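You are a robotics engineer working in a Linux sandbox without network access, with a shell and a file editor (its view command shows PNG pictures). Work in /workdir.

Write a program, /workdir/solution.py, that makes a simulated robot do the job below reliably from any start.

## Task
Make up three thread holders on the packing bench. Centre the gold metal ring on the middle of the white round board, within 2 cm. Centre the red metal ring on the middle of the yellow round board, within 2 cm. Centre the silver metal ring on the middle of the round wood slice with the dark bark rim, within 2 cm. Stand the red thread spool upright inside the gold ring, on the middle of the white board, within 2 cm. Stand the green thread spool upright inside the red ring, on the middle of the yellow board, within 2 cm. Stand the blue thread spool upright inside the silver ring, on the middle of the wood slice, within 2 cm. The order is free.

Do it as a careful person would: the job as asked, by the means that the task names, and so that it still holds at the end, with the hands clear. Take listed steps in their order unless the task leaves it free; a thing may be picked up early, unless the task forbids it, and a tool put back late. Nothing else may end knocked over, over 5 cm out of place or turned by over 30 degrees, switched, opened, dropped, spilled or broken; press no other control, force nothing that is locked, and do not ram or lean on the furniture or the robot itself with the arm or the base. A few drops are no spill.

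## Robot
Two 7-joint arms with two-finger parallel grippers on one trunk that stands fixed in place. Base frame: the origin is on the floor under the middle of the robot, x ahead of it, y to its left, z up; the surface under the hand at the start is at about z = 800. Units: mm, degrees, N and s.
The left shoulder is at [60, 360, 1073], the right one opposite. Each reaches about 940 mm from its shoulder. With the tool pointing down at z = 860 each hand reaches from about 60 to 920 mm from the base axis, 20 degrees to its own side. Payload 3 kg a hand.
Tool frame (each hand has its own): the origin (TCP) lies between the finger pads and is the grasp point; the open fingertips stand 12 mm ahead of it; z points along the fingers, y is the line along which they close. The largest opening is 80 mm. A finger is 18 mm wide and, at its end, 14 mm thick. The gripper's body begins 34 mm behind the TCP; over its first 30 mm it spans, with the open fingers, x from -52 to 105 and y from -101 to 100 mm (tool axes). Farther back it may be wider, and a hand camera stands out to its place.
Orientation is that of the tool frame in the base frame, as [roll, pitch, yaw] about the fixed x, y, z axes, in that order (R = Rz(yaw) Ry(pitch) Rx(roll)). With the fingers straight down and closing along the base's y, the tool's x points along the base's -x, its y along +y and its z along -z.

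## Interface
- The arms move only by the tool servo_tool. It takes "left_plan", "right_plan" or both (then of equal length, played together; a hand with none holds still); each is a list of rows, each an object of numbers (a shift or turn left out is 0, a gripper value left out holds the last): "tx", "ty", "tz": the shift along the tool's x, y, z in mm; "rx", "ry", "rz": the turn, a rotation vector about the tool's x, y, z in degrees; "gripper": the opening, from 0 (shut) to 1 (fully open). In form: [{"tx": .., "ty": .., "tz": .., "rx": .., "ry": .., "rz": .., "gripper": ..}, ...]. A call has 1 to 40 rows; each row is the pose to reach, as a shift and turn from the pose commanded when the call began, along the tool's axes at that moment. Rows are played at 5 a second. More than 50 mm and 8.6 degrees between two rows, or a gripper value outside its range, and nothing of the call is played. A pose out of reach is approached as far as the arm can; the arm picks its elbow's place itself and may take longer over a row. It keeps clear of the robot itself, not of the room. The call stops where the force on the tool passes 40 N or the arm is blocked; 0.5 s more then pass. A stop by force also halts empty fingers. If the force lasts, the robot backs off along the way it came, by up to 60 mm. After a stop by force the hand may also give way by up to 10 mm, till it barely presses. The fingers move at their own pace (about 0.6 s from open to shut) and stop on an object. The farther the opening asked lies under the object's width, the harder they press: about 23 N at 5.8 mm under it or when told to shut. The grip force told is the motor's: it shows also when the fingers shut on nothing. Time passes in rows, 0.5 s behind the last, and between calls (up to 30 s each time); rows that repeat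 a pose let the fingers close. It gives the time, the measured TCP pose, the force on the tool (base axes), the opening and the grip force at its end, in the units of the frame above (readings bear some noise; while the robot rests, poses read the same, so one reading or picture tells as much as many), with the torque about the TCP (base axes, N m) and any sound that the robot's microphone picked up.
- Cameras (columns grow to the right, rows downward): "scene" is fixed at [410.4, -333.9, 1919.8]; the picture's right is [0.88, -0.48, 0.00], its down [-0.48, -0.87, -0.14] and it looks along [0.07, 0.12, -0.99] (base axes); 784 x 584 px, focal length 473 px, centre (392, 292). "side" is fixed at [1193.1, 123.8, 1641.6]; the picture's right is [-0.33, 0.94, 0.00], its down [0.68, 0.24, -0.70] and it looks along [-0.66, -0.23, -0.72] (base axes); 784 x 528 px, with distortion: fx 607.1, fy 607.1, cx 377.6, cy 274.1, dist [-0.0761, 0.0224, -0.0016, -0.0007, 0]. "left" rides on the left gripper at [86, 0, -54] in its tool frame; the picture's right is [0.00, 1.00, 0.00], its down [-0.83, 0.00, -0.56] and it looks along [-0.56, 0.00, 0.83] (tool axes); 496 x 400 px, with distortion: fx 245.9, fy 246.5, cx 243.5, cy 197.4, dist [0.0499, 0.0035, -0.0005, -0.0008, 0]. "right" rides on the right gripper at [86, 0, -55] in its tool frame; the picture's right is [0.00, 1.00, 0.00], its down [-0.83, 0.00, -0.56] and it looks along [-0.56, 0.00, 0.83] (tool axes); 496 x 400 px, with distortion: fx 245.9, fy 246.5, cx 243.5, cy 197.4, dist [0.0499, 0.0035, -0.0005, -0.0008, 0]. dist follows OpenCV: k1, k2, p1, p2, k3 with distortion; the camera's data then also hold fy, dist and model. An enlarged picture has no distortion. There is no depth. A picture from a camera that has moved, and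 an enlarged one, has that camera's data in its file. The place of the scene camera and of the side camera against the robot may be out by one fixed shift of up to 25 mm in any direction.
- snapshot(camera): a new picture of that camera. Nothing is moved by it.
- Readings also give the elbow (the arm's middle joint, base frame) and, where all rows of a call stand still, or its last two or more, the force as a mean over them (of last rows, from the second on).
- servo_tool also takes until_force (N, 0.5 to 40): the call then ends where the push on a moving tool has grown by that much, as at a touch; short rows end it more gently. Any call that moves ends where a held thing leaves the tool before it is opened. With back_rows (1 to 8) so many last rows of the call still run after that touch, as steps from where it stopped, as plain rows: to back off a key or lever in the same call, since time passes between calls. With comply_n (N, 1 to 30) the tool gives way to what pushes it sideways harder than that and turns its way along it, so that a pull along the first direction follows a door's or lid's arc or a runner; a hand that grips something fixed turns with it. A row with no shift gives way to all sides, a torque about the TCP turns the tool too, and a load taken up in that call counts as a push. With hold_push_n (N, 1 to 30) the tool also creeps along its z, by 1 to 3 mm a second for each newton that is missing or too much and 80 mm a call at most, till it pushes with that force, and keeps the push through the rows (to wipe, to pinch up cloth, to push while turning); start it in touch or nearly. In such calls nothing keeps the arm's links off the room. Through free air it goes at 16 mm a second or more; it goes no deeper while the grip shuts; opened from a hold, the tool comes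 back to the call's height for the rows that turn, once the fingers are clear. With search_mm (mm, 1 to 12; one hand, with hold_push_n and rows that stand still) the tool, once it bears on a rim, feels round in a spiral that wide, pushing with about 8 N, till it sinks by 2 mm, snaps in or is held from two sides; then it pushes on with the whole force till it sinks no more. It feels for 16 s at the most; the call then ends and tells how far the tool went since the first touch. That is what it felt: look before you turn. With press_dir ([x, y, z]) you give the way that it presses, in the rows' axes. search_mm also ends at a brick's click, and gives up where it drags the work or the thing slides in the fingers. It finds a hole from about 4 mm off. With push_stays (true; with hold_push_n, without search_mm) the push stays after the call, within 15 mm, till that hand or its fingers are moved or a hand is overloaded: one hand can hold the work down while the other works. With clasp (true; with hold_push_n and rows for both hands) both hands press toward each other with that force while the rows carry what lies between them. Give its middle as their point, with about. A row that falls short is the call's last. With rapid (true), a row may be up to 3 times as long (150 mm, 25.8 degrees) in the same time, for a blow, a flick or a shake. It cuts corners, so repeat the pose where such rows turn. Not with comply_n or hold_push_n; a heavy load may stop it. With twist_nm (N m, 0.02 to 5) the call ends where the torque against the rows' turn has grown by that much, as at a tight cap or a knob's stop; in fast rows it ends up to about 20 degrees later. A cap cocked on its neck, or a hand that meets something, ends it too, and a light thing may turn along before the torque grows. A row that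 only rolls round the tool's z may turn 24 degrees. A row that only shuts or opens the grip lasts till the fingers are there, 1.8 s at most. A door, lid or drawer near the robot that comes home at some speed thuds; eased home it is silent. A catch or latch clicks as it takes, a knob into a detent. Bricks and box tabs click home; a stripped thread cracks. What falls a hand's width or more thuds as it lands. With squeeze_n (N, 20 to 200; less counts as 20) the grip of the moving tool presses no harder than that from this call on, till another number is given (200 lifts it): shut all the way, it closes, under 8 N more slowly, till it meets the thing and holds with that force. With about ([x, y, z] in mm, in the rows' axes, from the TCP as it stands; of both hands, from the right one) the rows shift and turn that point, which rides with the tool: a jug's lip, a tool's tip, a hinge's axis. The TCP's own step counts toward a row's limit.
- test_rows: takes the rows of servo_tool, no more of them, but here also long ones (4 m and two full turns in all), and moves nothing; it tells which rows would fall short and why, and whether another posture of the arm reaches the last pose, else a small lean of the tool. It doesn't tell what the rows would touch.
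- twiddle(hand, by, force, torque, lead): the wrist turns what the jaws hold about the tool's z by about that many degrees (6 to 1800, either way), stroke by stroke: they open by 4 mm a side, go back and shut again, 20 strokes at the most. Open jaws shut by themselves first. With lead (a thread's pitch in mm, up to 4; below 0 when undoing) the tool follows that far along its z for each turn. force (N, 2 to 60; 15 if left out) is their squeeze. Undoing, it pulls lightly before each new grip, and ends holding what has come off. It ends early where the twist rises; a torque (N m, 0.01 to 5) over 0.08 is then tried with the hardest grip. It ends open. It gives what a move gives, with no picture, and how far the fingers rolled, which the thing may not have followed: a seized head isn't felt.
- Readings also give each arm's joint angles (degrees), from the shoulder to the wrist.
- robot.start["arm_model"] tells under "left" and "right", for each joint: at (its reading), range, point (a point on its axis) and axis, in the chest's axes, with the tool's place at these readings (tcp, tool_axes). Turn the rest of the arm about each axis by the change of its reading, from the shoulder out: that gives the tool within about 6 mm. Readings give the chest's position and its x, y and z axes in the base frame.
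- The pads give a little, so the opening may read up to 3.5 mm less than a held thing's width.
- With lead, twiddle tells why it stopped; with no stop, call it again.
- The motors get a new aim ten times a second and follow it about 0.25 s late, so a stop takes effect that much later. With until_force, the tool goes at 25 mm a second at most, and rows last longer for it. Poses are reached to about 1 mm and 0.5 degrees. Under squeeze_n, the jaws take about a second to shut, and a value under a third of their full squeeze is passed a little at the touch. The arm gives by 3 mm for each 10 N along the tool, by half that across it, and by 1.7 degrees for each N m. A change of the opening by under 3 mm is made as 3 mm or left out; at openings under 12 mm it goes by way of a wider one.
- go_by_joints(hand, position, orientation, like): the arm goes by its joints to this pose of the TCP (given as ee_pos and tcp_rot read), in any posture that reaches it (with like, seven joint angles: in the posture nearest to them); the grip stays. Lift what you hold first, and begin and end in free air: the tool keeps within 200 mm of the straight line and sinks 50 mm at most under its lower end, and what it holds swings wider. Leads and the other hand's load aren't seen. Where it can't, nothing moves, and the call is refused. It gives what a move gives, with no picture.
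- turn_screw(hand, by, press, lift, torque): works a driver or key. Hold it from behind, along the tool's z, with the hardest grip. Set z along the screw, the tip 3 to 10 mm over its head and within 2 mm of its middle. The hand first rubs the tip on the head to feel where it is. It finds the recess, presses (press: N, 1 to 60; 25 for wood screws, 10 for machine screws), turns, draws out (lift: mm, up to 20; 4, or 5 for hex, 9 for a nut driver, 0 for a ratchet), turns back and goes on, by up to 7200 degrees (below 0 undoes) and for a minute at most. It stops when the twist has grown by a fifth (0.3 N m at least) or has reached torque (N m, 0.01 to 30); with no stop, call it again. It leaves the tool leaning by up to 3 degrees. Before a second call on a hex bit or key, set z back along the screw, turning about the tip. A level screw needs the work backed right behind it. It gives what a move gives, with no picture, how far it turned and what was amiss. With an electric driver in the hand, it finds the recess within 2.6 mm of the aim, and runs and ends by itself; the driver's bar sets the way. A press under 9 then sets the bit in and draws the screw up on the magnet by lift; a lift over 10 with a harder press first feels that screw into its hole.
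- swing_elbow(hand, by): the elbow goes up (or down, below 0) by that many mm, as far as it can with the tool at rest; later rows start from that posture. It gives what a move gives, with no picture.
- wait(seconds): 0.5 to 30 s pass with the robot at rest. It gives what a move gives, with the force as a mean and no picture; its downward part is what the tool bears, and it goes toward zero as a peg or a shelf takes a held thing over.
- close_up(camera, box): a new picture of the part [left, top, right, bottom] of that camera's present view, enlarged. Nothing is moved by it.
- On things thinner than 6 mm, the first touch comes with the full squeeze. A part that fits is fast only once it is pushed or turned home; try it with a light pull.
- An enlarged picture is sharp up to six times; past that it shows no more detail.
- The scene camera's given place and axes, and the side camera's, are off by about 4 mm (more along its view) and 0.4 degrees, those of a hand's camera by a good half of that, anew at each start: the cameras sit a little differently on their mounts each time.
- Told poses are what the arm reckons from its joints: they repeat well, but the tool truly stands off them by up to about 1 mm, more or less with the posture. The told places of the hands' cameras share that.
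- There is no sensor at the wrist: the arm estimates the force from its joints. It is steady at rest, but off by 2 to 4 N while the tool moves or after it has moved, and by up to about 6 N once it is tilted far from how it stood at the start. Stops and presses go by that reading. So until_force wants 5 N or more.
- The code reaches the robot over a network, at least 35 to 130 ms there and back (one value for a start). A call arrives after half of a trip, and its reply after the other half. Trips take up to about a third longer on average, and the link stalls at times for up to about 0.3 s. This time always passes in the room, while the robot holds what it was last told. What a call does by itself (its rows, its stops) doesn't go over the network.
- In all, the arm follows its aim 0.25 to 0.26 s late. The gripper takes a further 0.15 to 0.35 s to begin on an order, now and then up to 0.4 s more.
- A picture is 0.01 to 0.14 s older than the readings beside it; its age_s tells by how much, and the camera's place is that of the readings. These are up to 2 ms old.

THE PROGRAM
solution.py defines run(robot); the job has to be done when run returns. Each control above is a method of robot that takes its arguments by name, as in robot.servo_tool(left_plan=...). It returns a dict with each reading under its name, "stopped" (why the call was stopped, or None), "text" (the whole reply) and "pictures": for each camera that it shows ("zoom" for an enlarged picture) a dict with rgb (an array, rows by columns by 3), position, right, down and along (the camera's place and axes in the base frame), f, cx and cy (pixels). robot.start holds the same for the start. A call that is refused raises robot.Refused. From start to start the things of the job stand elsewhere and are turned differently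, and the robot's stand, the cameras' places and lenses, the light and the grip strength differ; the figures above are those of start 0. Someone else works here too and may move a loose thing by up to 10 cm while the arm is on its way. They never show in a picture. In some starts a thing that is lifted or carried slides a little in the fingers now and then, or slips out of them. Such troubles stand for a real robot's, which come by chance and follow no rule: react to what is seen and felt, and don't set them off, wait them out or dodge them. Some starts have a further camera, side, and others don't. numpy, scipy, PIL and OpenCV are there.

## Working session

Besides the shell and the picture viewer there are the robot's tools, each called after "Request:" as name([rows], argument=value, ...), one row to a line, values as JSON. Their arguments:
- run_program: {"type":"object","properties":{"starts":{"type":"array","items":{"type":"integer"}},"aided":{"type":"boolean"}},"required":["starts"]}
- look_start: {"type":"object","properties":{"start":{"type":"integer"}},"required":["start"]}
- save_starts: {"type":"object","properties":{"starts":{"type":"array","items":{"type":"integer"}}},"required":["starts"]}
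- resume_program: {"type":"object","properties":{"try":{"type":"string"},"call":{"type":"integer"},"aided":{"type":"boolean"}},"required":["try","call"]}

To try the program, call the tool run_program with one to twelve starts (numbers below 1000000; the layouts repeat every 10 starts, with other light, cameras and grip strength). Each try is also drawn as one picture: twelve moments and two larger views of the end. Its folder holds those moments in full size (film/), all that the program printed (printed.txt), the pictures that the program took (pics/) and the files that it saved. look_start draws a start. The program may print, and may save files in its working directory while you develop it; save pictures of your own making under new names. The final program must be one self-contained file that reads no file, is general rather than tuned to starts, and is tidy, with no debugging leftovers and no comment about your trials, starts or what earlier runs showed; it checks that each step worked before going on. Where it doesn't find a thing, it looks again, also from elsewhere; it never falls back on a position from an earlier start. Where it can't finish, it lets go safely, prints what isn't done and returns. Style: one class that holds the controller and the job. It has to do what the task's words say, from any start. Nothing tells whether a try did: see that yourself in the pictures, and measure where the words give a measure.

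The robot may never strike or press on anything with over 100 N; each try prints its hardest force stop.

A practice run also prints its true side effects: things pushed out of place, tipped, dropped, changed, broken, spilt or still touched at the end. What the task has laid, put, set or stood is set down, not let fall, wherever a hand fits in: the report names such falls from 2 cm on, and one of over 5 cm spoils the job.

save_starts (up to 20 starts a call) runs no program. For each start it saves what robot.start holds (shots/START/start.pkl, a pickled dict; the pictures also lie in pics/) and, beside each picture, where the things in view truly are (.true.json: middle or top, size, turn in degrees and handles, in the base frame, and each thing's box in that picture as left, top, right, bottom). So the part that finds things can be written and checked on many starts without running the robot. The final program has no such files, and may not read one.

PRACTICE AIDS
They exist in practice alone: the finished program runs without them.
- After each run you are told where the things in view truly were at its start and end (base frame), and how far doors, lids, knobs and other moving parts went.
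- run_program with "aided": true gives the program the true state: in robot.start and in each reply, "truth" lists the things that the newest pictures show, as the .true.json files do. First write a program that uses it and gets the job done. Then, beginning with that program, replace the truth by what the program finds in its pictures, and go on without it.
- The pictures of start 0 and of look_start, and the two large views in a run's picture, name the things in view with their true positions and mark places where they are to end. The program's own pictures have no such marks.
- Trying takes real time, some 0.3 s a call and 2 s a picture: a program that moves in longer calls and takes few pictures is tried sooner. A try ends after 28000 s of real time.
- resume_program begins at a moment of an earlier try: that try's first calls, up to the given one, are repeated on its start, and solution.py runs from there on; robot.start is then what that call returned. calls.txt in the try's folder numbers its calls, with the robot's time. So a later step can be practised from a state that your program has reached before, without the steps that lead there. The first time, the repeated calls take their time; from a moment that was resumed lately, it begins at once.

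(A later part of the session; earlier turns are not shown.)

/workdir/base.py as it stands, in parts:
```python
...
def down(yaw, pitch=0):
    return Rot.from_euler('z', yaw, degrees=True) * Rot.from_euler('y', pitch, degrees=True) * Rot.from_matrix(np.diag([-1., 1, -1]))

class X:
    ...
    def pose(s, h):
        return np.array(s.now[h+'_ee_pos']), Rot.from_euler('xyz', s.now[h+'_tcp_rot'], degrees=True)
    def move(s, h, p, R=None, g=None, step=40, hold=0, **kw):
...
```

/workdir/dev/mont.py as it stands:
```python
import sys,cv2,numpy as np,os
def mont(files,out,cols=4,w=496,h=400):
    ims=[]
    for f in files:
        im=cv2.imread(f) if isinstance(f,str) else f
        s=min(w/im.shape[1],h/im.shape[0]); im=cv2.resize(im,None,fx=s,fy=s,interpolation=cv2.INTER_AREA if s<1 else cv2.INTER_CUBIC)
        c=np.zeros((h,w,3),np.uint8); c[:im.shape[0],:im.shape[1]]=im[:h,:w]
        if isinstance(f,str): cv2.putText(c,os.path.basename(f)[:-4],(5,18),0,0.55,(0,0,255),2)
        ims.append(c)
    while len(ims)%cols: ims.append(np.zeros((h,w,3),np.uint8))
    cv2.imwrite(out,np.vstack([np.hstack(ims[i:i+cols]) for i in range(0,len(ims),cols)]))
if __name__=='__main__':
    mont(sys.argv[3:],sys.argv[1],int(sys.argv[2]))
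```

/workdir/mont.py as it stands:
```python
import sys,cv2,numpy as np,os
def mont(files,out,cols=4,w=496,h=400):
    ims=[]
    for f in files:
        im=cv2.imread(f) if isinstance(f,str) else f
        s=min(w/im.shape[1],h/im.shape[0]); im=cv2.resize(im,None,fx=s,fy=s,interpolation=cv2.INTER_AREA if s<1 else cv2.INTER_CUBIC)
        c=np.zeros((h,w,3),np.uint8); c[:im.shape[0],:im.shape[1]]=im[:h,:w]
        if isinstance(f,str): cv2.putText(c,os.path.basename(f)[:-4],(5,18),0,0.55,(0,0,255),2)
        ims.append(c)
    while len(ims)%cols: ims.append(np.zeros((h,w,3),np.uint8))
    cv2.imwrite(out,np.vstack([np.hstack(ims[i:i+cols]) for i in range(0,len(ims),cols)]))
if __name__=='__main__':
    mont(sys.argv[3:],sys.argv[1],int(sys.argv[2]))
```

View /workdir/view/a.png

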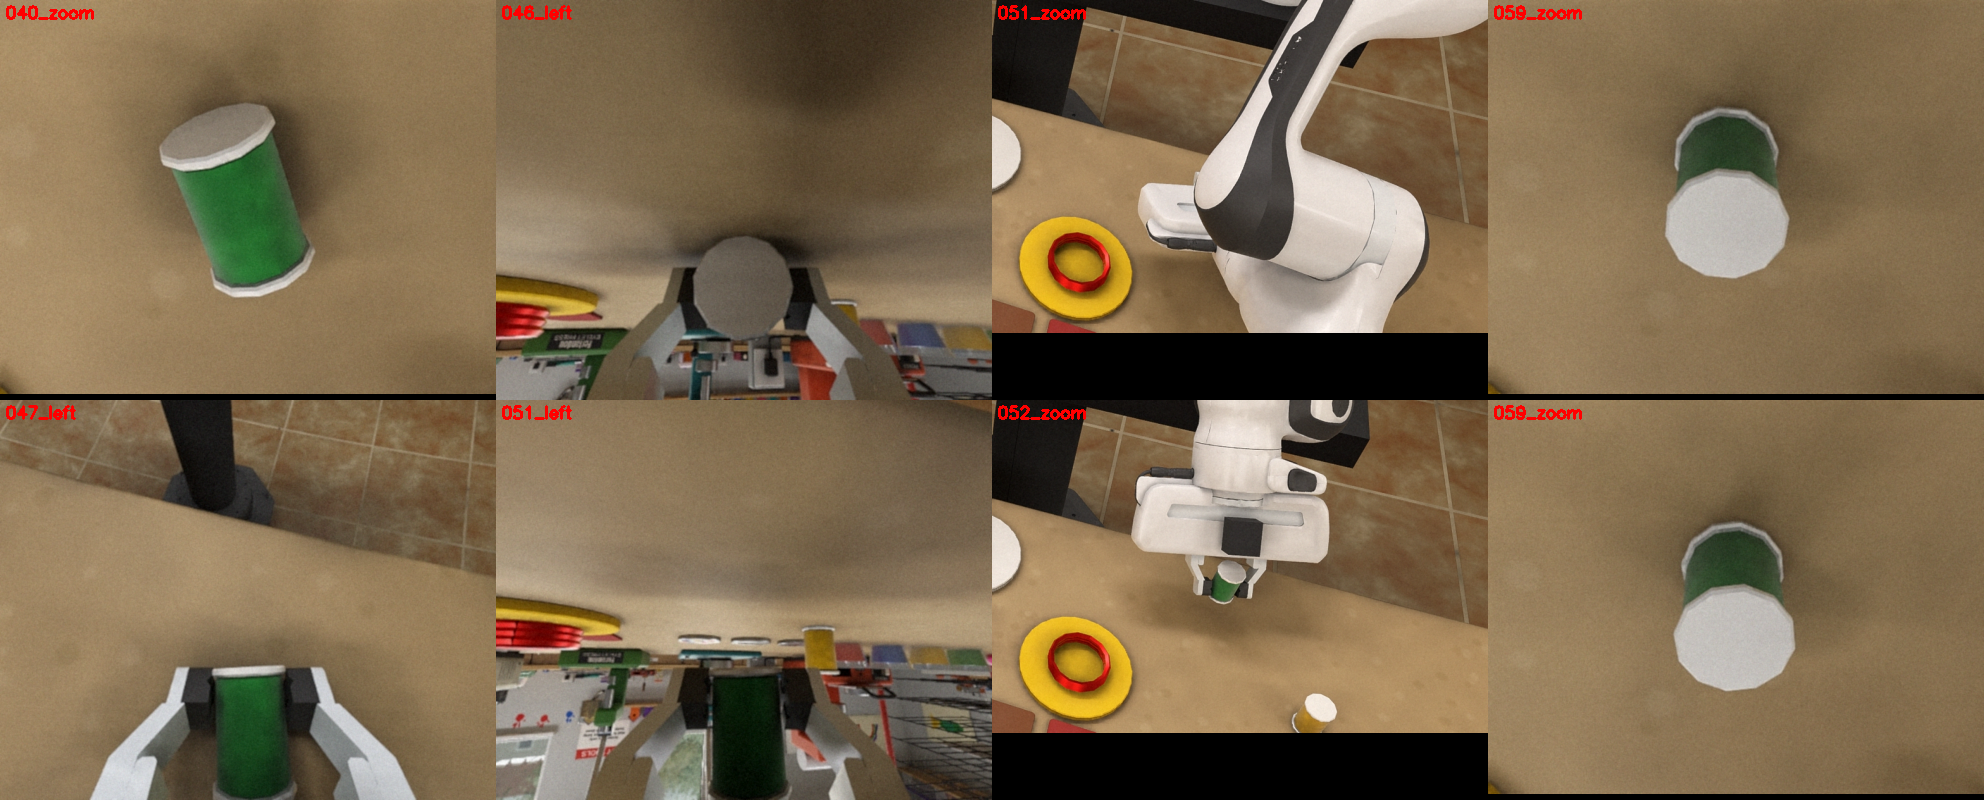

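```bash
cd /workdir; cp base.py solution.py; cat >> solution.py <<'E'

def run(robot):
    x = X(robot)
    C = np.array([596, 287, 814.5]); ax = np.array([0.966, 0.258, 0])
    def zoom(P, half):
        p, R = x.pose('left')
        c = robot.snapshot(camera='left')['pictures']['left']
        d = P - c['position']; z = d @ c['along']
        u = c['cx'] + c['f'] * (d @ c['right']) / z; v = c['cy'] + c['f'] * (d @ c['down']) / z
        robot.close_up(camera='left', box=[int(u - half * 1.24), int(v - half), int(u + half * 1.24), int(v + half)])
    def camto(P, R):
        x.move('left', P - R.apply([86, 0, -54]), R)
    x.move('left', [596, 287, 920], down(0), g=80)
    R = down(-75, 0)
    camto(C + [0, 0, 110] + R.apply([20, 0, 0]), R); zoom(C, 58)
    R = down(15, -10)
    x.move('left', [596, 287, 920], down(0))
    camto(C - ax * 90 + [0, 0, 75], R); zoom(C - ax * 21, 45)
    x.move('left', [596, 287, 920], down(90))
    R = down(105, 0)
    camto(C + [0, 0, 110] + R.apply([20, 0, 0]), R); zoom(C, 58)
E
```

```text
(no output)
```

Request:
resume_program(try="002_start0", call=32, aided=true)

```text
start 0: the program ran to its end; ended at 46 s after 12 calls; force stops 0; side effects: thread spool tipped; picture: runs/006_start0/film.png
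truly, at the start (base frame, mm): wire coil middle [626.0, -199.0, 808.0], turned -113.0 degrees; round board middle [594.0, 6.0, 804.0], turned 172.0 degrees; wire coil middle [641.0, 267.0, 808.0], turned 169.0 degrees; round board middle [704.0, 153.0, 804.0], turned 89.0 degrees; wire coil middle [548.0, -622.0, 808.0], turned 71.0 degrees; wood slice middle [594.0, -317.0, 806.0], turned 88.0 degrees; thread spool middle [708.0, 31.0, 821.0], turned -134.0 degrees; thread spool middle [591.0, 373.0, 821.0], turned 69.0 degrees; thread spool middle [701.0, -41.0, 821.0], turned 109.0 degrees; thread spool middle [690.0, 390.0, 821.0], turned 90.0 degrees; badge front middle [810.0, 290.0, 803.0], turned 90.0 degrees; badge back middle [810.0, 360.0, 803.0], turned 90.0 degrees; leather tag middle [820.0, 165.0, 802.0], turned -90.0 degrees; badge back middle [810.0, 430.0, 803.0], turned 90.0 degrees; leather tag middle [820.0, 100.0, 802.0], turned -90.0 degrees; paint pot middle [810.0, 510.0, 818.0], turned 90.0 degrees
truly, at the end (base frame, mm): wire coil middle [626.0, -199.0, 808.0], turned -113.0 degrees; round board middle [594.0, 6.0, 804.0], turned 172.0 degrees; wire coil middle [704.0, 156.0, 816.0], turned 169.0 degrees; round board middle [704.0, 153.0, 804.0], turned 89.0 degrees; wire coil middle [548.0, -622.0, 808.0], turned 71.0 degrees; wood slice middle [594.0, -317.0, 806.0], turned 88.0 degrees; thread spool middle [708.0, 31.0, 821.0], turned -134.0 degrees; thread spool middle [596.0, 287.0, 814.0], turned 109.0 degrees; thread spool middle [701.0, -41.0, 821.0], turned 109.0 degrees; thread spool middle [690.0, 390.0, 821.0], turned 90.0 degrees; badge back middle [810.0, 360.0, 803.0], turned 90.0 degrees; badge front middle [810.0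, 290.0, 803.0], turned 90.0 degrees; badge back middle [810.0, 430.0, 803.0], turned 90.0 degrees; paint pot middle [810.0, 510.0, 818.0], turned 90.0 degrees; leather tag middle [820.0, 165.0, 802.0], turned -90.0 degrees; leather tag middle [820.0, 100.0, 802.0], turned -90.0 degrees
move t 34.8 stopped None pics []
   want [596 287 920] got [596.2, 286.5, 920.0] [179.9, -0.1, -179.6] F [1.1, 0.2, 0.7] w 80.0 0.1 real 2.3
move t 37.4 stopped None pics []
   want [613.1 223.2 870.5] got [612.7, 222.9, 870.9] [-180.0, 0.2, 104.8] F [0.5, 0.9, -1.6] w 80.0 0.0 real 2.5
move t 40.1 stopped None pics []
   want [596 287 920] got [596.2, 286.5, 919.7] [-179.8, 0.0, -179.8] F [1.4, 0.1, -0.2] w 80.0 0.0 real 2.4
move t 42.0 stopped None pics []
   want [599.9 288.1 851.3] got [599.0, 289.3, 852.0] [179.9, 10.0, -165.2] F [1.1, 0.7, 2.7] w 80.0 0.1 real 1.6
move t 45.0 stopped None pics []
   want [596 287 920] got [596.0, 287.3, 919.7] [179.8, 0.1, -89.7] F [2.8, -0.3, -0.6] w 80.0 0.2 real 2.4
move t 46.2 stopped None pics []
   want [578.9 350.8 870.5] got [579.4, 350.8, 870.4] [180.0, 0.0, -75.1] F [3.2, -0.5, 1.5] w 80.0 0.0 real 1.4
```

```bash
cd /workdir; python3 -c "
from mont import mont; import glob
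mont(sorted(glob.glob('runs/006_start0/pics/*zoom.png')),'view/a.png',3,660,532)"
```

```text
(no output)
```

View /workdir/view/a.png

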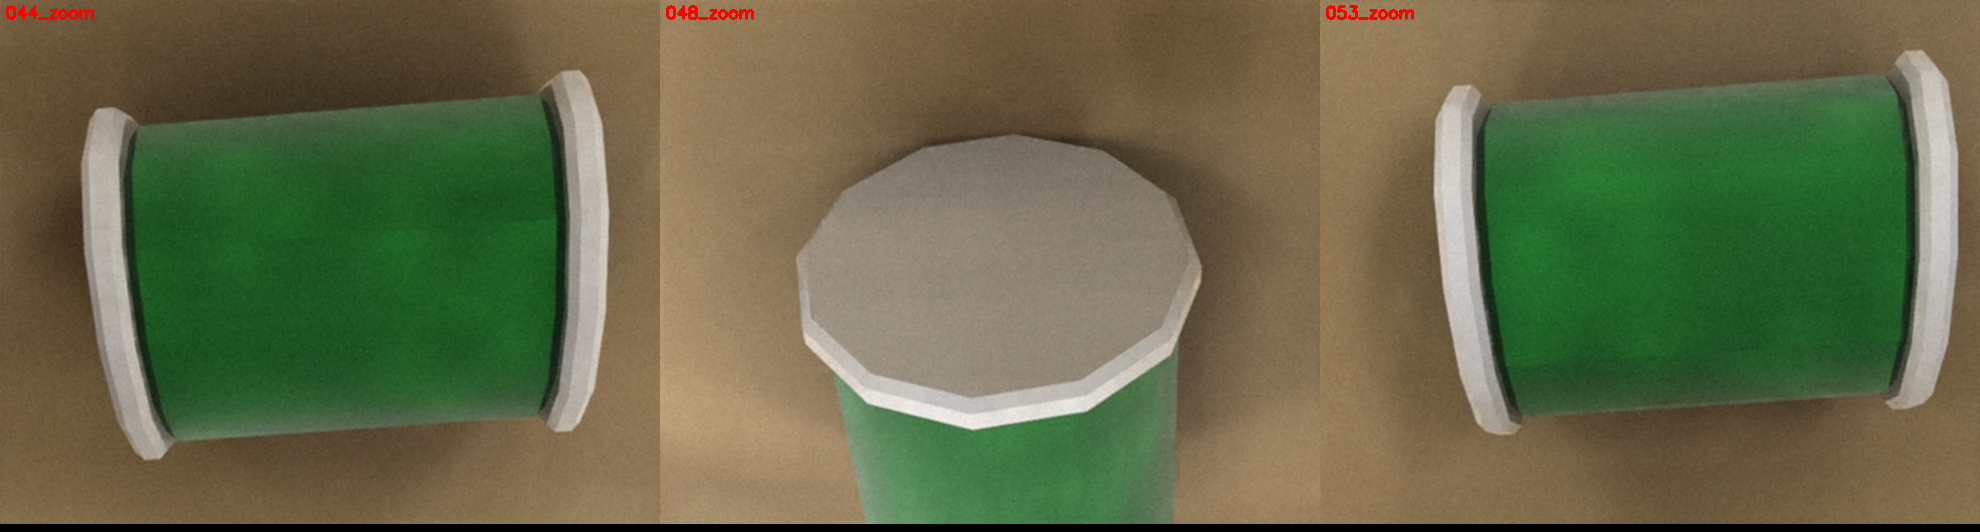

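```bash
cd /workdir; cp base.py solution.py; cat >> solution.py <<'E'

def both(x, targets):
    plans = {}
    D = {}
    for h, (p, R) in targets.items():
        p0, R0 = x.pose(h)
        D[h] = np.r_[R0.inv().apply(np.array(p, float)-p0), (R0.inv()*R).as_rotvec(degrees=True)]
    n = int(max(max(np.ceil(np.linalg.norm(d[:3])/45), np.ceil(np.linalg.norm(d[3:])/8)) for d in D.values()))
    for h, d in D.items():
        plans[h+'_plan'] = [dict(zip(('tx','ty','tz','rx','ry','rz'), map(float, d*i/n))) for i in range(1, n+1)]
    x.now.update(x.r.servo_tool(**plans))

def run(robot):
    x = X(robot); log = []
    def snap(h):
        rep = robot.snapshot(camera=h)
        log.append(dict(hand=h, pic=rep['pictures'][h], truth=rep['truth'], now={k: v for k, v in x.now.items() if k not in ('pictures', 'truth')}))
    for yl, yr in ((60, -580), (270, -340), (480, -100)):
        both(x, {'left': ([540, yl, 1080], down(0)), 'right': ([540, yr, 1080], down(0))})
        snap('left'); snap('right')
    both(x, {'left': ([480, 480, 1080], down(0)), 'right': ([480, -480, 1080], down(0))})
    T = robot.snapshot(camera='scene')['truth']
    T = [t for t in T if t['name'] in ('wire coil', 'thread spool', 'wood slice')]
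    for h, sg in (('left', 1), ('right', -1)):
        for t in T:
            if t['centre'][1]*sg > 0:
                both(x, {h: (t['centre'][:2]+[920], down(0))}); snap(h)
        both(x, {h: ([480, 480*sg, 1080], down(0))})
    pickle.dump(log, open('log.pkl', 'wb'))
E
```

```text
(no output)
```

Request:
run_program(starts=[20,21,22,23,24,25,26,27,28,29], aided=true)

```text
start 20: the program ran to its end; ended at 35 s after 29 calls; force stops 0; side effects: none; picture: runs/007_start20/film.png
truly, at the start (base frame, mm): wire coil middle [626.0, -199.0, 808.0], turned -113.0 degrees; round board middle [594.0, 6.0, 804.0], turned 172.0 degrees; wire coil middle [641.0, 267.0, 808.0], turned 169.0 degrees; round board middle [704.0, 153.0, 804.0], turned 89.0 degrees; wire coil middle [548.0, -622.0, 808.0], turned 71.0 degrees; wood slice middle [594.0, -317.0, 806.0], turned 88.0 degrees; thread spool middle [708.0, 31.0, 821.0], turned -134.0 degrees; thread spool middle [591.0, 373.0, 821.0], turned 69.0 degrees; thread spool middle [701.0, -41.0, 821.0], turned 109.0 degrees; thread spool middle [690.0, 390.0, 821.0], turned 90.0 degrees; leather tag middle [820.0, 165.0, 802.0], turned -90.0 degrees; badge front middle [810.0, 290.0, 803.0], turned 90.0 degrees; rubber stamp middle [810.0, -235.0, 835.0], turned -90.0 degrees; leather tag middle [820.0, 100.0, 802.0], turned -90.0 degrees; badge back middle [810.0, 360.0, 803.0], turned 90.0 degrees; ink pad middle [810.0, -340.0, 807.0], turned 90.0 degrees
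truly, at the end (base frame, mm): wire coil middle [626.0, -199.0, 808.0], turned -113.0 degrees; round board middle [594.0, 6.0, 804.0], turned 172.0 degrees; wire coil middle [641.0, 267.0, 808.0], turned 169.0 degrees; round board middle [704.0, 153.0, 804.0], turned 89.0 degrees; wire coil middle [548.0, -622.0, 808.0], turned 71.0 degrees; wood slice middle [594.0, -317.0, 806.0], turned 88.0 degrees; thread spool middle [708.0, 31.0, 821.0], turned -134.0 degrees; thread spool middle [591.0, 373.0, 821.0], turned 69.0 degrees; thread spool middle [701.0, -41.0, 821.0], turned 109.0 degrees; thread spool middle [690.0, 390.0, 821.0], turned 90.0 degrees; paint pot middle [810.0, 510.0, 818.0], turned 90.0 degrees; wooden plaque middle [810.0, -450.0, 806.0], turned -90.0 degrees; wooden plaque middle [810.0, -550.0, 806.0], turned -90.0 degrees; badge back middle [810.0, 430.0, 803.0], turned 90.0 degrees; paint pot middle [810.0, 585.0, 818.0], turned 90.0 degrees; glue stick middle [810.0, -650.0, 844.0], turned -90.0 degrees

start 21: the program ran to its end; ended at 31 s after 29 calls; force stops 0; side effects: none; picture: runs/007_start21/film.png
truly, at the start (base frame, mm): wire coil middle [676.0, -191.0, 808.0], turned 0.0 degrees; round board middle [695.0, -70.0, 804.0], turned -5.0 degrees; wire coil middle [646.0, 252.0, 808.0], turned -57.0 degrees; round board middle [618.0, 110.0, 804.0], turned -31.0 degrees; wire coil middle [711.0, -568.0, 808.0], turned -68.0 degrees; wood slice middle [570.0, -299.0, 806.0], turned -18.0 degrees; thread spool middle [746.0, 121.0, 821.0], turned 126.0 degrees; thread spool middle [574.0, 357.0, 821.0], turned 19.0 degrees; thread spool middle [700.0, -351.0, 821.0], turned -73.0 degrees; thread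 spool middle [690.0, 390.0, 821.0], turned 90.0 degrees; leather tag middle [820.0, 165.0, 802.0], turned -90.0 degrees; leather tag middle [820.0, 100.0, 802.0], turned -90.0 degrees; badge front middle [810.0, 290.0, 803.0], turned 90.0 degrees; rubber stamp middle [810.0, -235.0, 835.0], turned -90.0 degrees; ink pad middle [810.0, -340.0, 807.0], turned 90.0 degrees; badge back middle [810.0, 360.0, 803.0], turned 90.0 degrees
truly, at the end (base frame, mm): wire coil middle [676.0, -191.0, 808.0], turned 0.0 degrees; round board middle [695.0, -70.0, 804.0], turned -5.0 degrees; wire coil middle [646.0, 252.0, 808.0], turned -57.0 degrees; round board middle [618.0, 110.0, 804.0], turned -31.0 degrees; wire coil middle [711.0, -568.0, 808.0], turned -68.0 degrees; wood slice middle [570.0, -299.0, 806.0], turned -18.0 degrees; thread spool middle [746.0, 121.0, 821.0], turned 126.0 degrees; thread spool middle [574.0, 357.0, 821.0], turned 19.0 degrees; thread spool middle [700.0, -351.0, 821.0], turned -73.0 degrees; thread spool middle [690.0, 390.0, 821.0], turned 90.0 degrees; paint pot middle [810.0, 510.0, 818.0], turned 90.0 degrees; wooden plaque middle [810.0, -450.0, 806.0], turned -90.0 degrees; badge back middle [810.0, 430.0, 803.0], turned 90.0 degrees; wooden plaque middle [810.0, -550.0, 806.0], turned -90.0 degrees; paint pot middle [810.0, 585.0, 818.0], turned 90.0 degrees; glue stick middle [810.0, -650.0, 844.0], turned -90.0 degrees

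start 22: the program ran to its end; ended at 30 s after 29 calls; force stops 0; side effects: none; picture: runs/007_start22/film.png
truly, at the start (base frame, mm): wire coil middle [620.0, -172.0, 808.0], turned 73.0 degrees; round board middle [591.0, -34.0, 804.0], turned -54.0 degrees; wire coil middle [605.0, 381.0, 808.0], turned 159.0 degrees; round board middle [678.0, 141.0, 804.0], turned 109.0 degrees; wire coil middle [605.0, -465.0, 808.0], turned 168.0 degrees; wood slice middle [646.0, -347.0, 806.0], turned 107.0 degrees; thread spool middle [730.0, -139.0, 821.0], turned -174.0 degrees; thread spool middle [539.0, 287.0, 821.0], turned -161.0 degrees; thread spool middle [543.0, -158.0, 821.0], turned 133.0 degrees; ink pad middle [810.0, -340.0, 807.0], turned 90.0 degrees; rubber stamp middle [810.0, -235.0, 835.0], turned -90.0 degrees; wooden plaque middle [810.0, -450.0, 806.0], turned -90.0 degrees; leather tag middle [820.0, 165.0, 802.0], turned -90.0 degrees; leather tag middle [820.0, 100.0, 802.0], turned -90.0 degrees; thread spool middle [690.0, 390.0, 821.0], turned 90.0 degrees; badge front middle [810.0, 290.0, 803.0], turned 90.0 degrees
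truly, at the end (base frame, mm): wire coil middle [620.0, -172.0, 808.0], turned 73.0 degrees; round board middle [591.0, -34.0, 804.0], turned -54.0 degrees; wire coil middle [605.0, 381.0, 808.0], turned 159.0 degrees; round board middle [678.0, 141.0, 804.0], turned 109.0 degrees; wire coil middle [605.0, -465.0, 808.0], turned 168.0 degrees; wood slice middle [646.0, -347.0, 806.0], turned 107.0 degrees; thread spool middle [730.0, -139.0, 821.0], turned -174.0 degrees; thread spool middle [539.0, 287.0, 821.0], turned -161.0 degrees; thread spool middle [543.0, -158.0, 821.0], turned 133.0 degrees; thread spool middle [690.0, 390.0, 821.0], turned 90.0 degrees; paint pot middle [810.0, 510.0, 818.0], turned 90.0 degrees; wooden plaque middle [810.0, -450.0, 806.0], turned -90.0 degrees; badge back middle [810.0, 430.0, 803.0], turned 90.0 degrees; wooden plaque middle [810.0, -550.0, 806.0], turned -90.0 degrees; paint pot middle [810.0, 585.0, 818.0], turned 90.0 degrees; glue stick middle [810.0, -650.0, 844.0], turned -90.0 degrees

start 23: the program ran to its end; ended at 35 s after 29 calls; force stops 0; side effects: none; picture: runs/007_start23/film.png
truly, at the start (base frame, mm): wire coil middle [640.0, -246.0, 808.0], turned -113.0 degrees; round board middle [625.0, -100.0, 804.0], turned 90.0 degrees; wire coil middle [585.0, 329.0, 808.0], turned 72.0 degrees; round board middle [599.0, 62.0, 804.0], turned -142.0 degrees; wire coil middle [634.0, -643.0, 808.0], turned 169.0 degrees; wood slice middle [594.0, -368.0, 806.0], turned -35.0 degrees; thread spool middle [682.0, 232.0, 821.0], turned 174.0 degrees; thread spool middle [720.0, 138.0, 821.0], turned -148.0 degrees; thread spool middle [539.0, -192.0, 821.0], turned 105.0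 degrees; thread spool middle [690.0, 340.0, 821.0], turned 90.0 degrees; badge front middle [810.0, 240.0, 803.0], turned 90.0 degrees; rubber stamp middle [810.0, -285.0, 835.0], turned -90.0 degrees; badge back middle [810.0, 310.0, 803.0], turned 90.0 degrees; ink pad middle [810.0, -390.0, 807.0], turned 90.0 degrees; leather tag middle [820.0, 115.0, 802.0], turned -90.0 degrees; badge back middle [810.0, 380.0, 803.0], turned 90.0 degrees
truly, at the end (base frame, mm): wire coil middle [640.0, -246.0, 808.0], turned -113.0 degrees; round board middle [625.0, -100.0, 804.0], turned 90.0 degrees; wire coil middle [585.0, 329.0, 808.0], turned 72.0 degrees; round board middle [599.0, 62.0, 804.0], turned -142.0 degrees; wire coil middle [634.0, -643.0, 808.0], turned 169.0 degrees; wood slice middle [594.0, -368.0, 806.0], turned -35.0 degrees; thread spool middle [682.0, 232.0, 821.0], turned 174.0 degrees; thread spool middle [720.0, 138.0, 821.0], turned -148.0 degrees; thread spool middle [539.0, -192.0, 821.0], turned 105.0 degrees; thread spool middle [690.0, 340.0, 821.0], turned 90.0 degrees; paint pot middle [810.0, 460.0, 818.0], turned 90.0 degrees; paint pot middle [810.0, 535.0, 818.0], turned 90.0 degrees; wooden plaque middle [810.0, -500.0, 806.0], turned -90.0 degrees; ink pad middle [810.0, -390.0, 807.0], turned 90.0 degrees; paint pot middle [810.0, 610.0, 818.0], turned 90.0 degrees; badge back middle [810.0, 380.0, 803.0], turned 90.0 degrees

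start 24: the program ran to its end; ended at 35 s after 29 calls; force stops 0; side effects: none; picture: runs/007_start24/film.png
truly, at the start (base frame, mm): wire coil middle [683.0, -206.0, 808.0], turned -89.0 degrees; round board middle [582.0, -56.0, 804.0], turned -92.0 degrees; wire coil middle [641.0, 472.0, 808.0], turned 145.0 degrees; round board middle [591.0, 94.0, 804.0], turned -172.0 degrees; wire coil middle [702.0, -579.0, 808.0], turned 19.0 degrees; wood slice middle [563.0, -237.0, 806.0], turned 60.0 degrees; thread spool middle [708.0, -139.0, 821.0], turned 91.0 degrees; thread spool middle [658.0, 341.0, 821.0], turned -100.0 degrees; thread spool middle [714.0, -313.0, 821.0], turned -142.0 degrees; thread spool middle [690.0, 390.0, 821.0], turned 90.0 degrees; leather tag middle [820.0, 165.0, 802.0], turned -90.0 degrees; badge front middle [810.0, 290.0, 803.0], turned 90.0 degrees; leather tag middle [820.0, 100.0, 802.0], turned -90.0 degrees; rubber stamp middle [810.0, -235.0, 835.0], turned -90.0 degrees; badge back middle [810.0, 360.0, 803.0], turned 90.0 degrees; ink pad middle [810.0, -340.0, 807.0], turned 90.0 degrees
truly, at the end (base frame, mm): wire coil middle [683.0, -206.0, 808.0], turned -89.0 degrees; round board middle [582.0, -56.0, 804.0], turned -92.0 degrees; wire coil middle [641.0, 472.0, 808.0], turned 145.0 degrees; round board middle [591.0, 94.0, 804.0], turned -172.0 degrees; wire coil middle [702.0, -579.0, 808.0], turned 19.0 degrees; wood slice middle [563.0, -237.0, 806.0], turned 60.0 degrees; thread spool middle [708.0, -139.0, 821.0], turned 91.0 degrees; thread spool middle [658.0, 341.0, 821.0], turned -100.0 degrees; thread spool middle [714.0, -313.0, 821.0], turned -142.0 degrees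; thread spool middle [690.0, 390.0, 821.0], turned 90.0 degrees; paint pot middle [810.0, 510.0, 818.0], turned 90.0 degrees; wooden plaque middle [810.0, -450.0, 806.0], turned -90.0 degrees; badge back middle [810.0, 430.0, 803.0], turned 90.0 degrees; paint pot middle [810.0, 585.0, 818.0], turned 90.0 degrees; wooden plaque middle [810.0, -550.0, 806.0], turned -90.0 degrees; glue stick middle [810.0, -650.0, 844.0], turned -90.0 degrees

start 25: the program ran to its end; ended at 33 s after 29 calls; force stops 0; side effects: none; picture: runs/007_start25/film.png
truly, at the start (base frame, mm): wire coil middle [534.0, -122.0, 808.0], turned -123.0 degrees; round board middle [625.0, 0.0, 804.0], turned 90.0 degrees; wire coil middle [610.0, 395.0, 808.0], turned 70.0 degrees; round board middle [577.0, 191.0, 804.0], turned 148.0 degrees; wire coil middle [627.0, -612.0, 808.0], turned 91.0 degrees; wood slice middle [636.0, -490.0, 806.0], turned 68.0 degrees; thread spool middle [726.0, 252.0, 821.0], turned 71.0 degrees; thread spool middle [716.0, 328.0, 821.0], turned 65.0 degrees; thread spool middle [741.0, -209.0, 821.0], turned 41.0 degrees; rubber stamp middle [810.0, -185.0, 835.0], turned -90.0 degrees; ink pad middle [810.0, -290.0, 807.0], turned 90.0 degrees; wooden plaque middle [810.0, -400.0, 806.0], turned -90.0 degrees; thread spool middle [690.0, 440.0, 821.0], turned 90.0 degrees; rubber stamp middle [895.0, -185.0, 835.0], turned -90.0 degrees; flat kit box middle [840.0, -40.0, 815.0], turned -90.0 degrees
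truly, at the end (base frame, mm): wire coil middle [534.0, -122.0, 808.0], turned -123.0 degrees; round board middle [625.0, 0.0, 804.0], turned 90.0 degrees; wire coil middle [610.0, 395.0, 808.0], turned 70.0 degrees; round board middle [577.0, 191.0, 804.0], turned 148.0 degrees; wire coil middle [627.0, -612.0, 808.0], turned 91.0 degrees; wood slice middle [636.0, -490.0, 806.0], turned 68.0 degrees; thread spool middle [726.0, 252.0, 821.0], turned 71.0 degrees; thread spool middle [716.0, 328.0, 821.0], turned 65.0 degrees; thread spool middle [741.0, -209.0, 821.0], turned 41.0 degrees; thread spool middle [690.0, 440.0, 821.0], turned 90.0 degrees; glue stick middle [810.0, -600.0, 844.0], turned -90.0 degrees; wooden plaque middle [810.0, -500.0, 806.0], turned -90.0 degrees; paint pot middle [810.0, 560.0, 818.0], turned 90.0 degrees; badge back middle [810.0, 480.0, 803.0], turned 90.0 degrees; wooden plaque middle [810.0, -400.0, 806.0], turned -90.0 degrees; badge back middle [810.0, 410.0, 803.0], turned 90.0 degrees

start 26: the program ran to its end; ended at 35 s after 29 calls; force stops 0; side effects: none; picture: runs/007_start26/film.png
truly, at the start (base frame, mm): wire coil middle [719.0, -132.0, 808.0], turned 72.0 degrees; round board middle [618.0, -8.0, 804.0], turned -87.0 degrees; wire coil middle [573.0, 451.0, 808.0], turned -27.0 degrees; round board middle [669.0, 190.0, 804.0], turned -82.0 degrees; wire coil middle [627.0, -490.0, 808.0], turned 134.0 degrees; wood slice middle [611.0, -244.0, 806.0], turned -8.0 degrees; thread spool middle [532.0, 156.0, 821.0], turned 130.0 degrees; thread spool middle [664.0, 471.0, 821.0], turned 99.0 degrees; thread spool middle [526.0, -109.0, 821.0], turned -47.0 degrees; thread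 spool middle [690.0, 390.0, 821.0], turned 90.0 degrees; rubber stamp middle [810.0, -235.0, 835.0], turned -90.0 degrees; badge back middle [810.0, 360.0, 803.0], turned 90.0 degrees; badge front middle [810.0, 290.0, 803.0], turned 90.0 degrees; ink pad middle [810.0, -340.0, 807.0], turned 90.0 degrees; badge back middle [810.0, 430.0, 803.0], turned 90.0 degrees; flat kit box middle [840.0, -90.0, 815.0], turned -90.0 degrees
truly, at the end (base frame, mm): wire coil middle [719.0, -132.0, 808.0], turned 72.0 degrees; round board middle [618.0, -8.0, 804.0], turned -87.0 degrees; wire coil middle [573.0, 451.0, 808.0], turned -27.0 degrees; round board middle [669.0, 190.0, 804.0], turned -82.0 degrees; wire coil middle [627.0, -490.0, 808.0], turned 134.0 degrees; wood slice middle [611.0, -244.0, 806.0], turned -8.0 degrees; thread spool middle [532.0, 156.0, 821.0], turned 130.0 degrees; thread spool middle [664.0, 471.0, 821.0], turned 99.0 degrees; thread spool middle [526.0, -109.0, 821.0], turned -47.0 degrees; thread spool middle [690.0, 390.0, 821.0], turned 90.0 degrees; paint pot middle [810.0, 510.0, 818.0], turned 90.0 degrees; wooden plaque middle [810.0, -450.0, 806.0], turned -90.0 degrees; badge back middle [810.0, 430.0, 803.0], turned 90.0 degrees; wooden plaque middle [810.0, -550.0, 806.0], turned -90.0 degrees; paint pot middle [810.0, 585.0, 818.0], turned 90.0 degrees; glue stick middle [810.0, -650.0, 844.0], turned -90.0 degrees

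start 27: the program ran to its end; ended at 31 s after 29 calls; force stops 0; side effects: none; picture: runs/007_start27/film.png
truly, at the start (base frame, mm): wire coil middle [677.0, -249.0, 808.0], turned -118.0 degrees; round board middle [650.0, -73.0, 804.0], turned -90.0 degrees; wire coil middle [568.0, 355.0, 808.0], turned -154.0 degrees; round board middle [576.0, 136.0, 804.0], turned -46.0 degrees; wire coil middle [538.0, -595.0, 808.0], turned 64.0 degrees; wood slice middle [692.0, -488.0, 806.0], turned 21.0 degrees; thread spool middle [716.0, -175.0, 821.0], turned -106.0 degrees; thread spool middle [716.0, 290.0, 821.0], turned -115.0 degrees; thread spool middle [543.0, -158.0, 821.0], turned -28.0 degrees; leather tag middle [820.0, 100.0, 802.0], turned -90.0 degrees; leather tag middle [820.0, 165.0, 802.0], turned -90.0 degrees; thread spool middle [690.0, 390.0, 821.0], turned 90.0 degrees; badge front middle [810.0, 290.0, 803.0], turned 90.0 degrees; flat kit box middle [840.0, -90.0, 815.0], turned -90.0 degrees
truly, at the end (base frame, mm): wire coil middle [677.0, -249.0, 808.0], turned -118.0 degrees; round board middle [650.0, -73.0, 804.0], turned -90.0 degrees; wire coil middle [568.0, 355.0, 808.0], turned -154.0 degrees; round board middle [576.0, 136.0, 804.0], turned -46.0 degrees; wire coil middle [538.0, -595.0, 808.0], turned 64.0 degrees; wood slice middle [692.0, -488.0, 806.0], turned 21.0 degrees; thread spool middle [716.0, -175.0, 821.0], turned -106.0 degrees; thread spool middle [716.0, 290.0, 821.0], turned -115.0 degrees; thread spool middle [543.0, -158.0, 821.0], turned -28.0 degrees; thread spool middle [690.0, 390.0, 821.0], turned 90.0 degrees; paint pot middle [810.0, 510.0, 818.0], turned 90.0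 degrees; wooden plaque middle [810.0, -450.0, 806.0], turned -90.0 degrees; badge back middle [810.0, 430.0, 803.0], turned 90.0 degrees; wooden plaque middle [810.0, -550.0, 806.0], turned -90.0 degrees; paint pot middle [810.0, 585.0, 818.0], turned 90.0 degrees; glue stick middle [810.0, -650.0, 844.0], turned -90.0 degrees

start 28: the program ran to its end; ended at 31 s after 29 calls; force stops 0; side effects: none; picture: runs/007_start28/film.png
truly, at the start (base frame, mm): wire coil middle [604.0, -245.0, 808.0], turned 42.0 degrees; round board middle [573.0, -74.0, 804.0], turned -114.0 degrees; wire coil middle [524.0, 285.0, 808.0], turned 92.0 degrees; round board middle [662.0, 87.0, 804.0], turned 3.0 degrees; wire coil middle [687.0, -541.0, 808.0], turned -135.0 degrees; wood slice middle [647.0, -370.0, 806.0], turned -67.0 degrees; thread spool middle [731.0, 182.0, 821.0], turned -81.0 degrees; thread spool middle [731.0, 275.0, 821.0], turned -79.0 degrees; thread spool middle [730.0, -119.0, 821.0], turned -27.0 degrees; thread spool middle [690.0, 340.0, 821.0], turned 90.0 degrees; badge front middle [810.0, 240.0, 803.0], turned 90.0 degrees; leather tag middle [820.0, 115.0, 802.0], turned -90.0 degrees; badge back middle [810.0, 310.0, 803.0], turned 90.0 degrees; leather tag middle [820.0, 50.0, 802.0], turned -90.0 degrees; rubber stamp middle [810.0, -285.0, 835.0], turned -90.0 degrees; badge back middle [810.0, 380.0, 803.0], turned 90.0 degrees
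truly, at the end (base frame, mm): wire coil middle [604.0, -245.0, 808.0], turned 42.0 degrees; round board middle [573.0, -74.0, 804.0], turned -114.0 degrees; wire coil middle [524.0, 285.0, 808.0], turned 92.0 degrees; round board middle [662.0, 87.0, 804.0], turned 3.0 degrees; wire coil middle [687.0, -541.0, 808.0], turned -135.0 degrees; wood slice middle [647.0, -370.0, 806.0], turned -67.0 degrees; thread spool middle [731.0, 182.0, 821.0], turned -81.0 degrees; thread spool middle [731.0, 275.0, 821.0], turned -79.0 degrees; thread spool middle [730.0, -119.0, 821.0], turned -27.0 degrees; thread spool middle [690.0, 340.0, 821.0], turned 90.0 degrees; paint pot middle [810.0, 460.0, 818.0], turned 90.0 degrees; paint pot middle [810.0, 535.0, 818.0], turned 90.0 degrees; wooden plaque middle [810.0, -500.0, 806.0], turned -90.0 degrees; ink pad middle [810.0, -390.0, 807.0], turned 90.0 degrees; badge back middle [810.0, 380.0, 803.0], turned 90.0 degrees; paint pot middle [810.0, 610.0, 818.0], turned 90.0 degrees

start 29: the program ran to its end; ended at 34 s after 29 calls; force stops 0; side effects: none; picture: runs/007_start29/film.png
truly, at the start (base frame, mm): wire coil middle [655.0, -100.0, 808.0], turned 95.0 degrees; round board middle [610.0, 33.0, 804.0], turned -20.0 degrees; wire coil middle [559.0, 493.0, 808.0], turned -150.0 degrees; round board middle [588.0, 231.0, 804.0], turned -163.0 degrees; wire coil middle [611.0, -481.0, 808.0], turned 129.0 degrees; wood slice middle [555.0, -225.0, 806.0], turned 139.0 degrees; thread spool middle [752.0, 135.0, 821.0], turned 178.0 degrees; thread spool middle [745.0, 369.0, 821.0], turned 122.0 degrees; thread spool middle [738.0, -181.0, 821.0], turned -142.0 degrees; thread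 spool middle [690.0, 440.0, 821.0], turned 90.0 degrees; rubber stamp middle [810.0, -185.0, 835.0], turned -90.0 degrees; ink pad middle [810.0, -290.0, 807.0], turned 90.0 degrees; badge front middle [810.0, 340.0, 803.0], turned 90.0 degrees; flat kit box middle [840.0, -40.0, 815.0], turned -90.0 degrees; badge back middle [810.0, 410.0, 803.0], turned 90.0 degrees; rubber stamp middle [895.0, -185.0, 835.0], turned -90.0 degrees
truly, at the end (base frame, mm): wire coil middle [655.0, -100.0, 808.0], turned 95.0 degrees; round board middle [610.0, 33.0, 804.0], turned -20.0 degrees; wire coil middle [559.0, 493.0, 808.0], turned -150.0 degrees; round board middle [588.0, 231.0, 804.0], turned -163.0 degrees; wire coil middle [611.0, -481.0, 808.0], turned 129.0 degrees; wood slice middle [555.0, -225.0, 806.0], turned 139.0 degrees; thread spool middle [752.0, 135.0, 821.0], turned 178.0 degrees; thread spool middle [745.0, 369.0, 821.0], turned 122.0 degrees; thread spool middle [738.0, -181.0, 821.0], turned -142.0 degrees; thread spool middle [690.0, 440.0, 821.0], turned 90.0 degrees; glue stick middle [810.0, -600.0, 844.0], turned -90.0 degrees; wooden plaque middle [810.0, -500.0, 806.0], turned -90.0 degrees; badge back middle [810.0, 480.0, 803.0], turned 90.0 degrees; paint pot middle [810.0, 560.0, 818.0], turned 90.0 degrees; wooden plaque middle [810.0, -400.0, 806.0], turned -90.0 degrees; badge back middle [810.0, 410.0, 803.0], turned 90.0 degrees
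```

```bash
cd /workdir; cat > dev/data.py <<'E'
import pickle,glob,json,numpy as np
NAMES=['gold ring','white board','red ring','yellow board','silver ring','wood slice','red spool','green spool','blue spool','yellow spool']
LAY=[
[(626,-199),(594,6),(641,267),(704,153),(548,-622),(594,-317),(708,31),(591,373),(701,-41),(690,390)],
[(676,-191),(695,-70),(646,252),(618,110),(711,-568),(570,-299),(746,121),(574,357),(700,-351),(690,390)],
[(620,-172),(591,-34),(605,381),(678,141),(605,-465),(646,-347),(730,-139),(539,287),(543,-158),(690,390)],
[(640,-246),(625,-100),(585,329),(599,62),(634,-643),(594,-368),(682,232),(720,138),(539,-192),(690,340)],
[(683,-206),(582,-56),(641,472),(591,94),(702,-579),(563,-237),(708,-139),(658,341),(714,-313),(690,390)],
[(534,-122),(625,0),(610,395),(577,191),(627,-612),(636,-490),(726,252),(716,328),(741,-209),(690,440)],
[(719,-132),(618,-8),(573,451),(669,190),(627,-490),(611,-244),(532,156),(664,471),(526,-109),(690,390)],
[(677,-249),(650,-73),(568,355),(576,136),(538,-595),(692,-488),(716,-175),(716,290),(543,-158),(690,390)],
[(604,-245),(573,-74),(524,285),(662,87),(687,-541),(647,-370),(731,182),(731,275),(730,-119),(690,340)],
[(655,-100),(610,33),(559,493),(588,231),(611,-481),(555,-225),(752,135),(745,369),(738,-181),(690,440)]]
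def truth(s): return {n:np.array(p,float) for n,p in zip(NAMES,LAY[s%10])}
def pictures():
    for s in range(20):
        d=pickle.load(open(f'/workdir/shots/{s}/start.pkl','rb'))
        for h in ('left','right'): yield s,f's{h[0]}',h,d['pictures'][h],d
    for s in range(20,30):
        for i,e in enumerate(pickle.load(open(f'/workdir/runs/007_start{s}/log.pkl','rb'))):
            yield s,str(i),e['hand'],e['pic'],e['now']
E
cat > dev/g.py <<'E'
from data import *; from mont import mont
P={(s,t):p['rgb'][...,::-1].copy() for s,t,h,p,n in pictures()}
mont([P[(s,t)] for s,t in [(20,'1'),(21,'3'),(22,'5'),(23,'0'),(24,'2'),(25,'4'),(26,'1'),(27,'3'),(28,'10'),(29,'11'),(25,'11'),(21,'11')]],'view/a.png',4)
E
python3 dev/g.py
```

```text
(no output)
```

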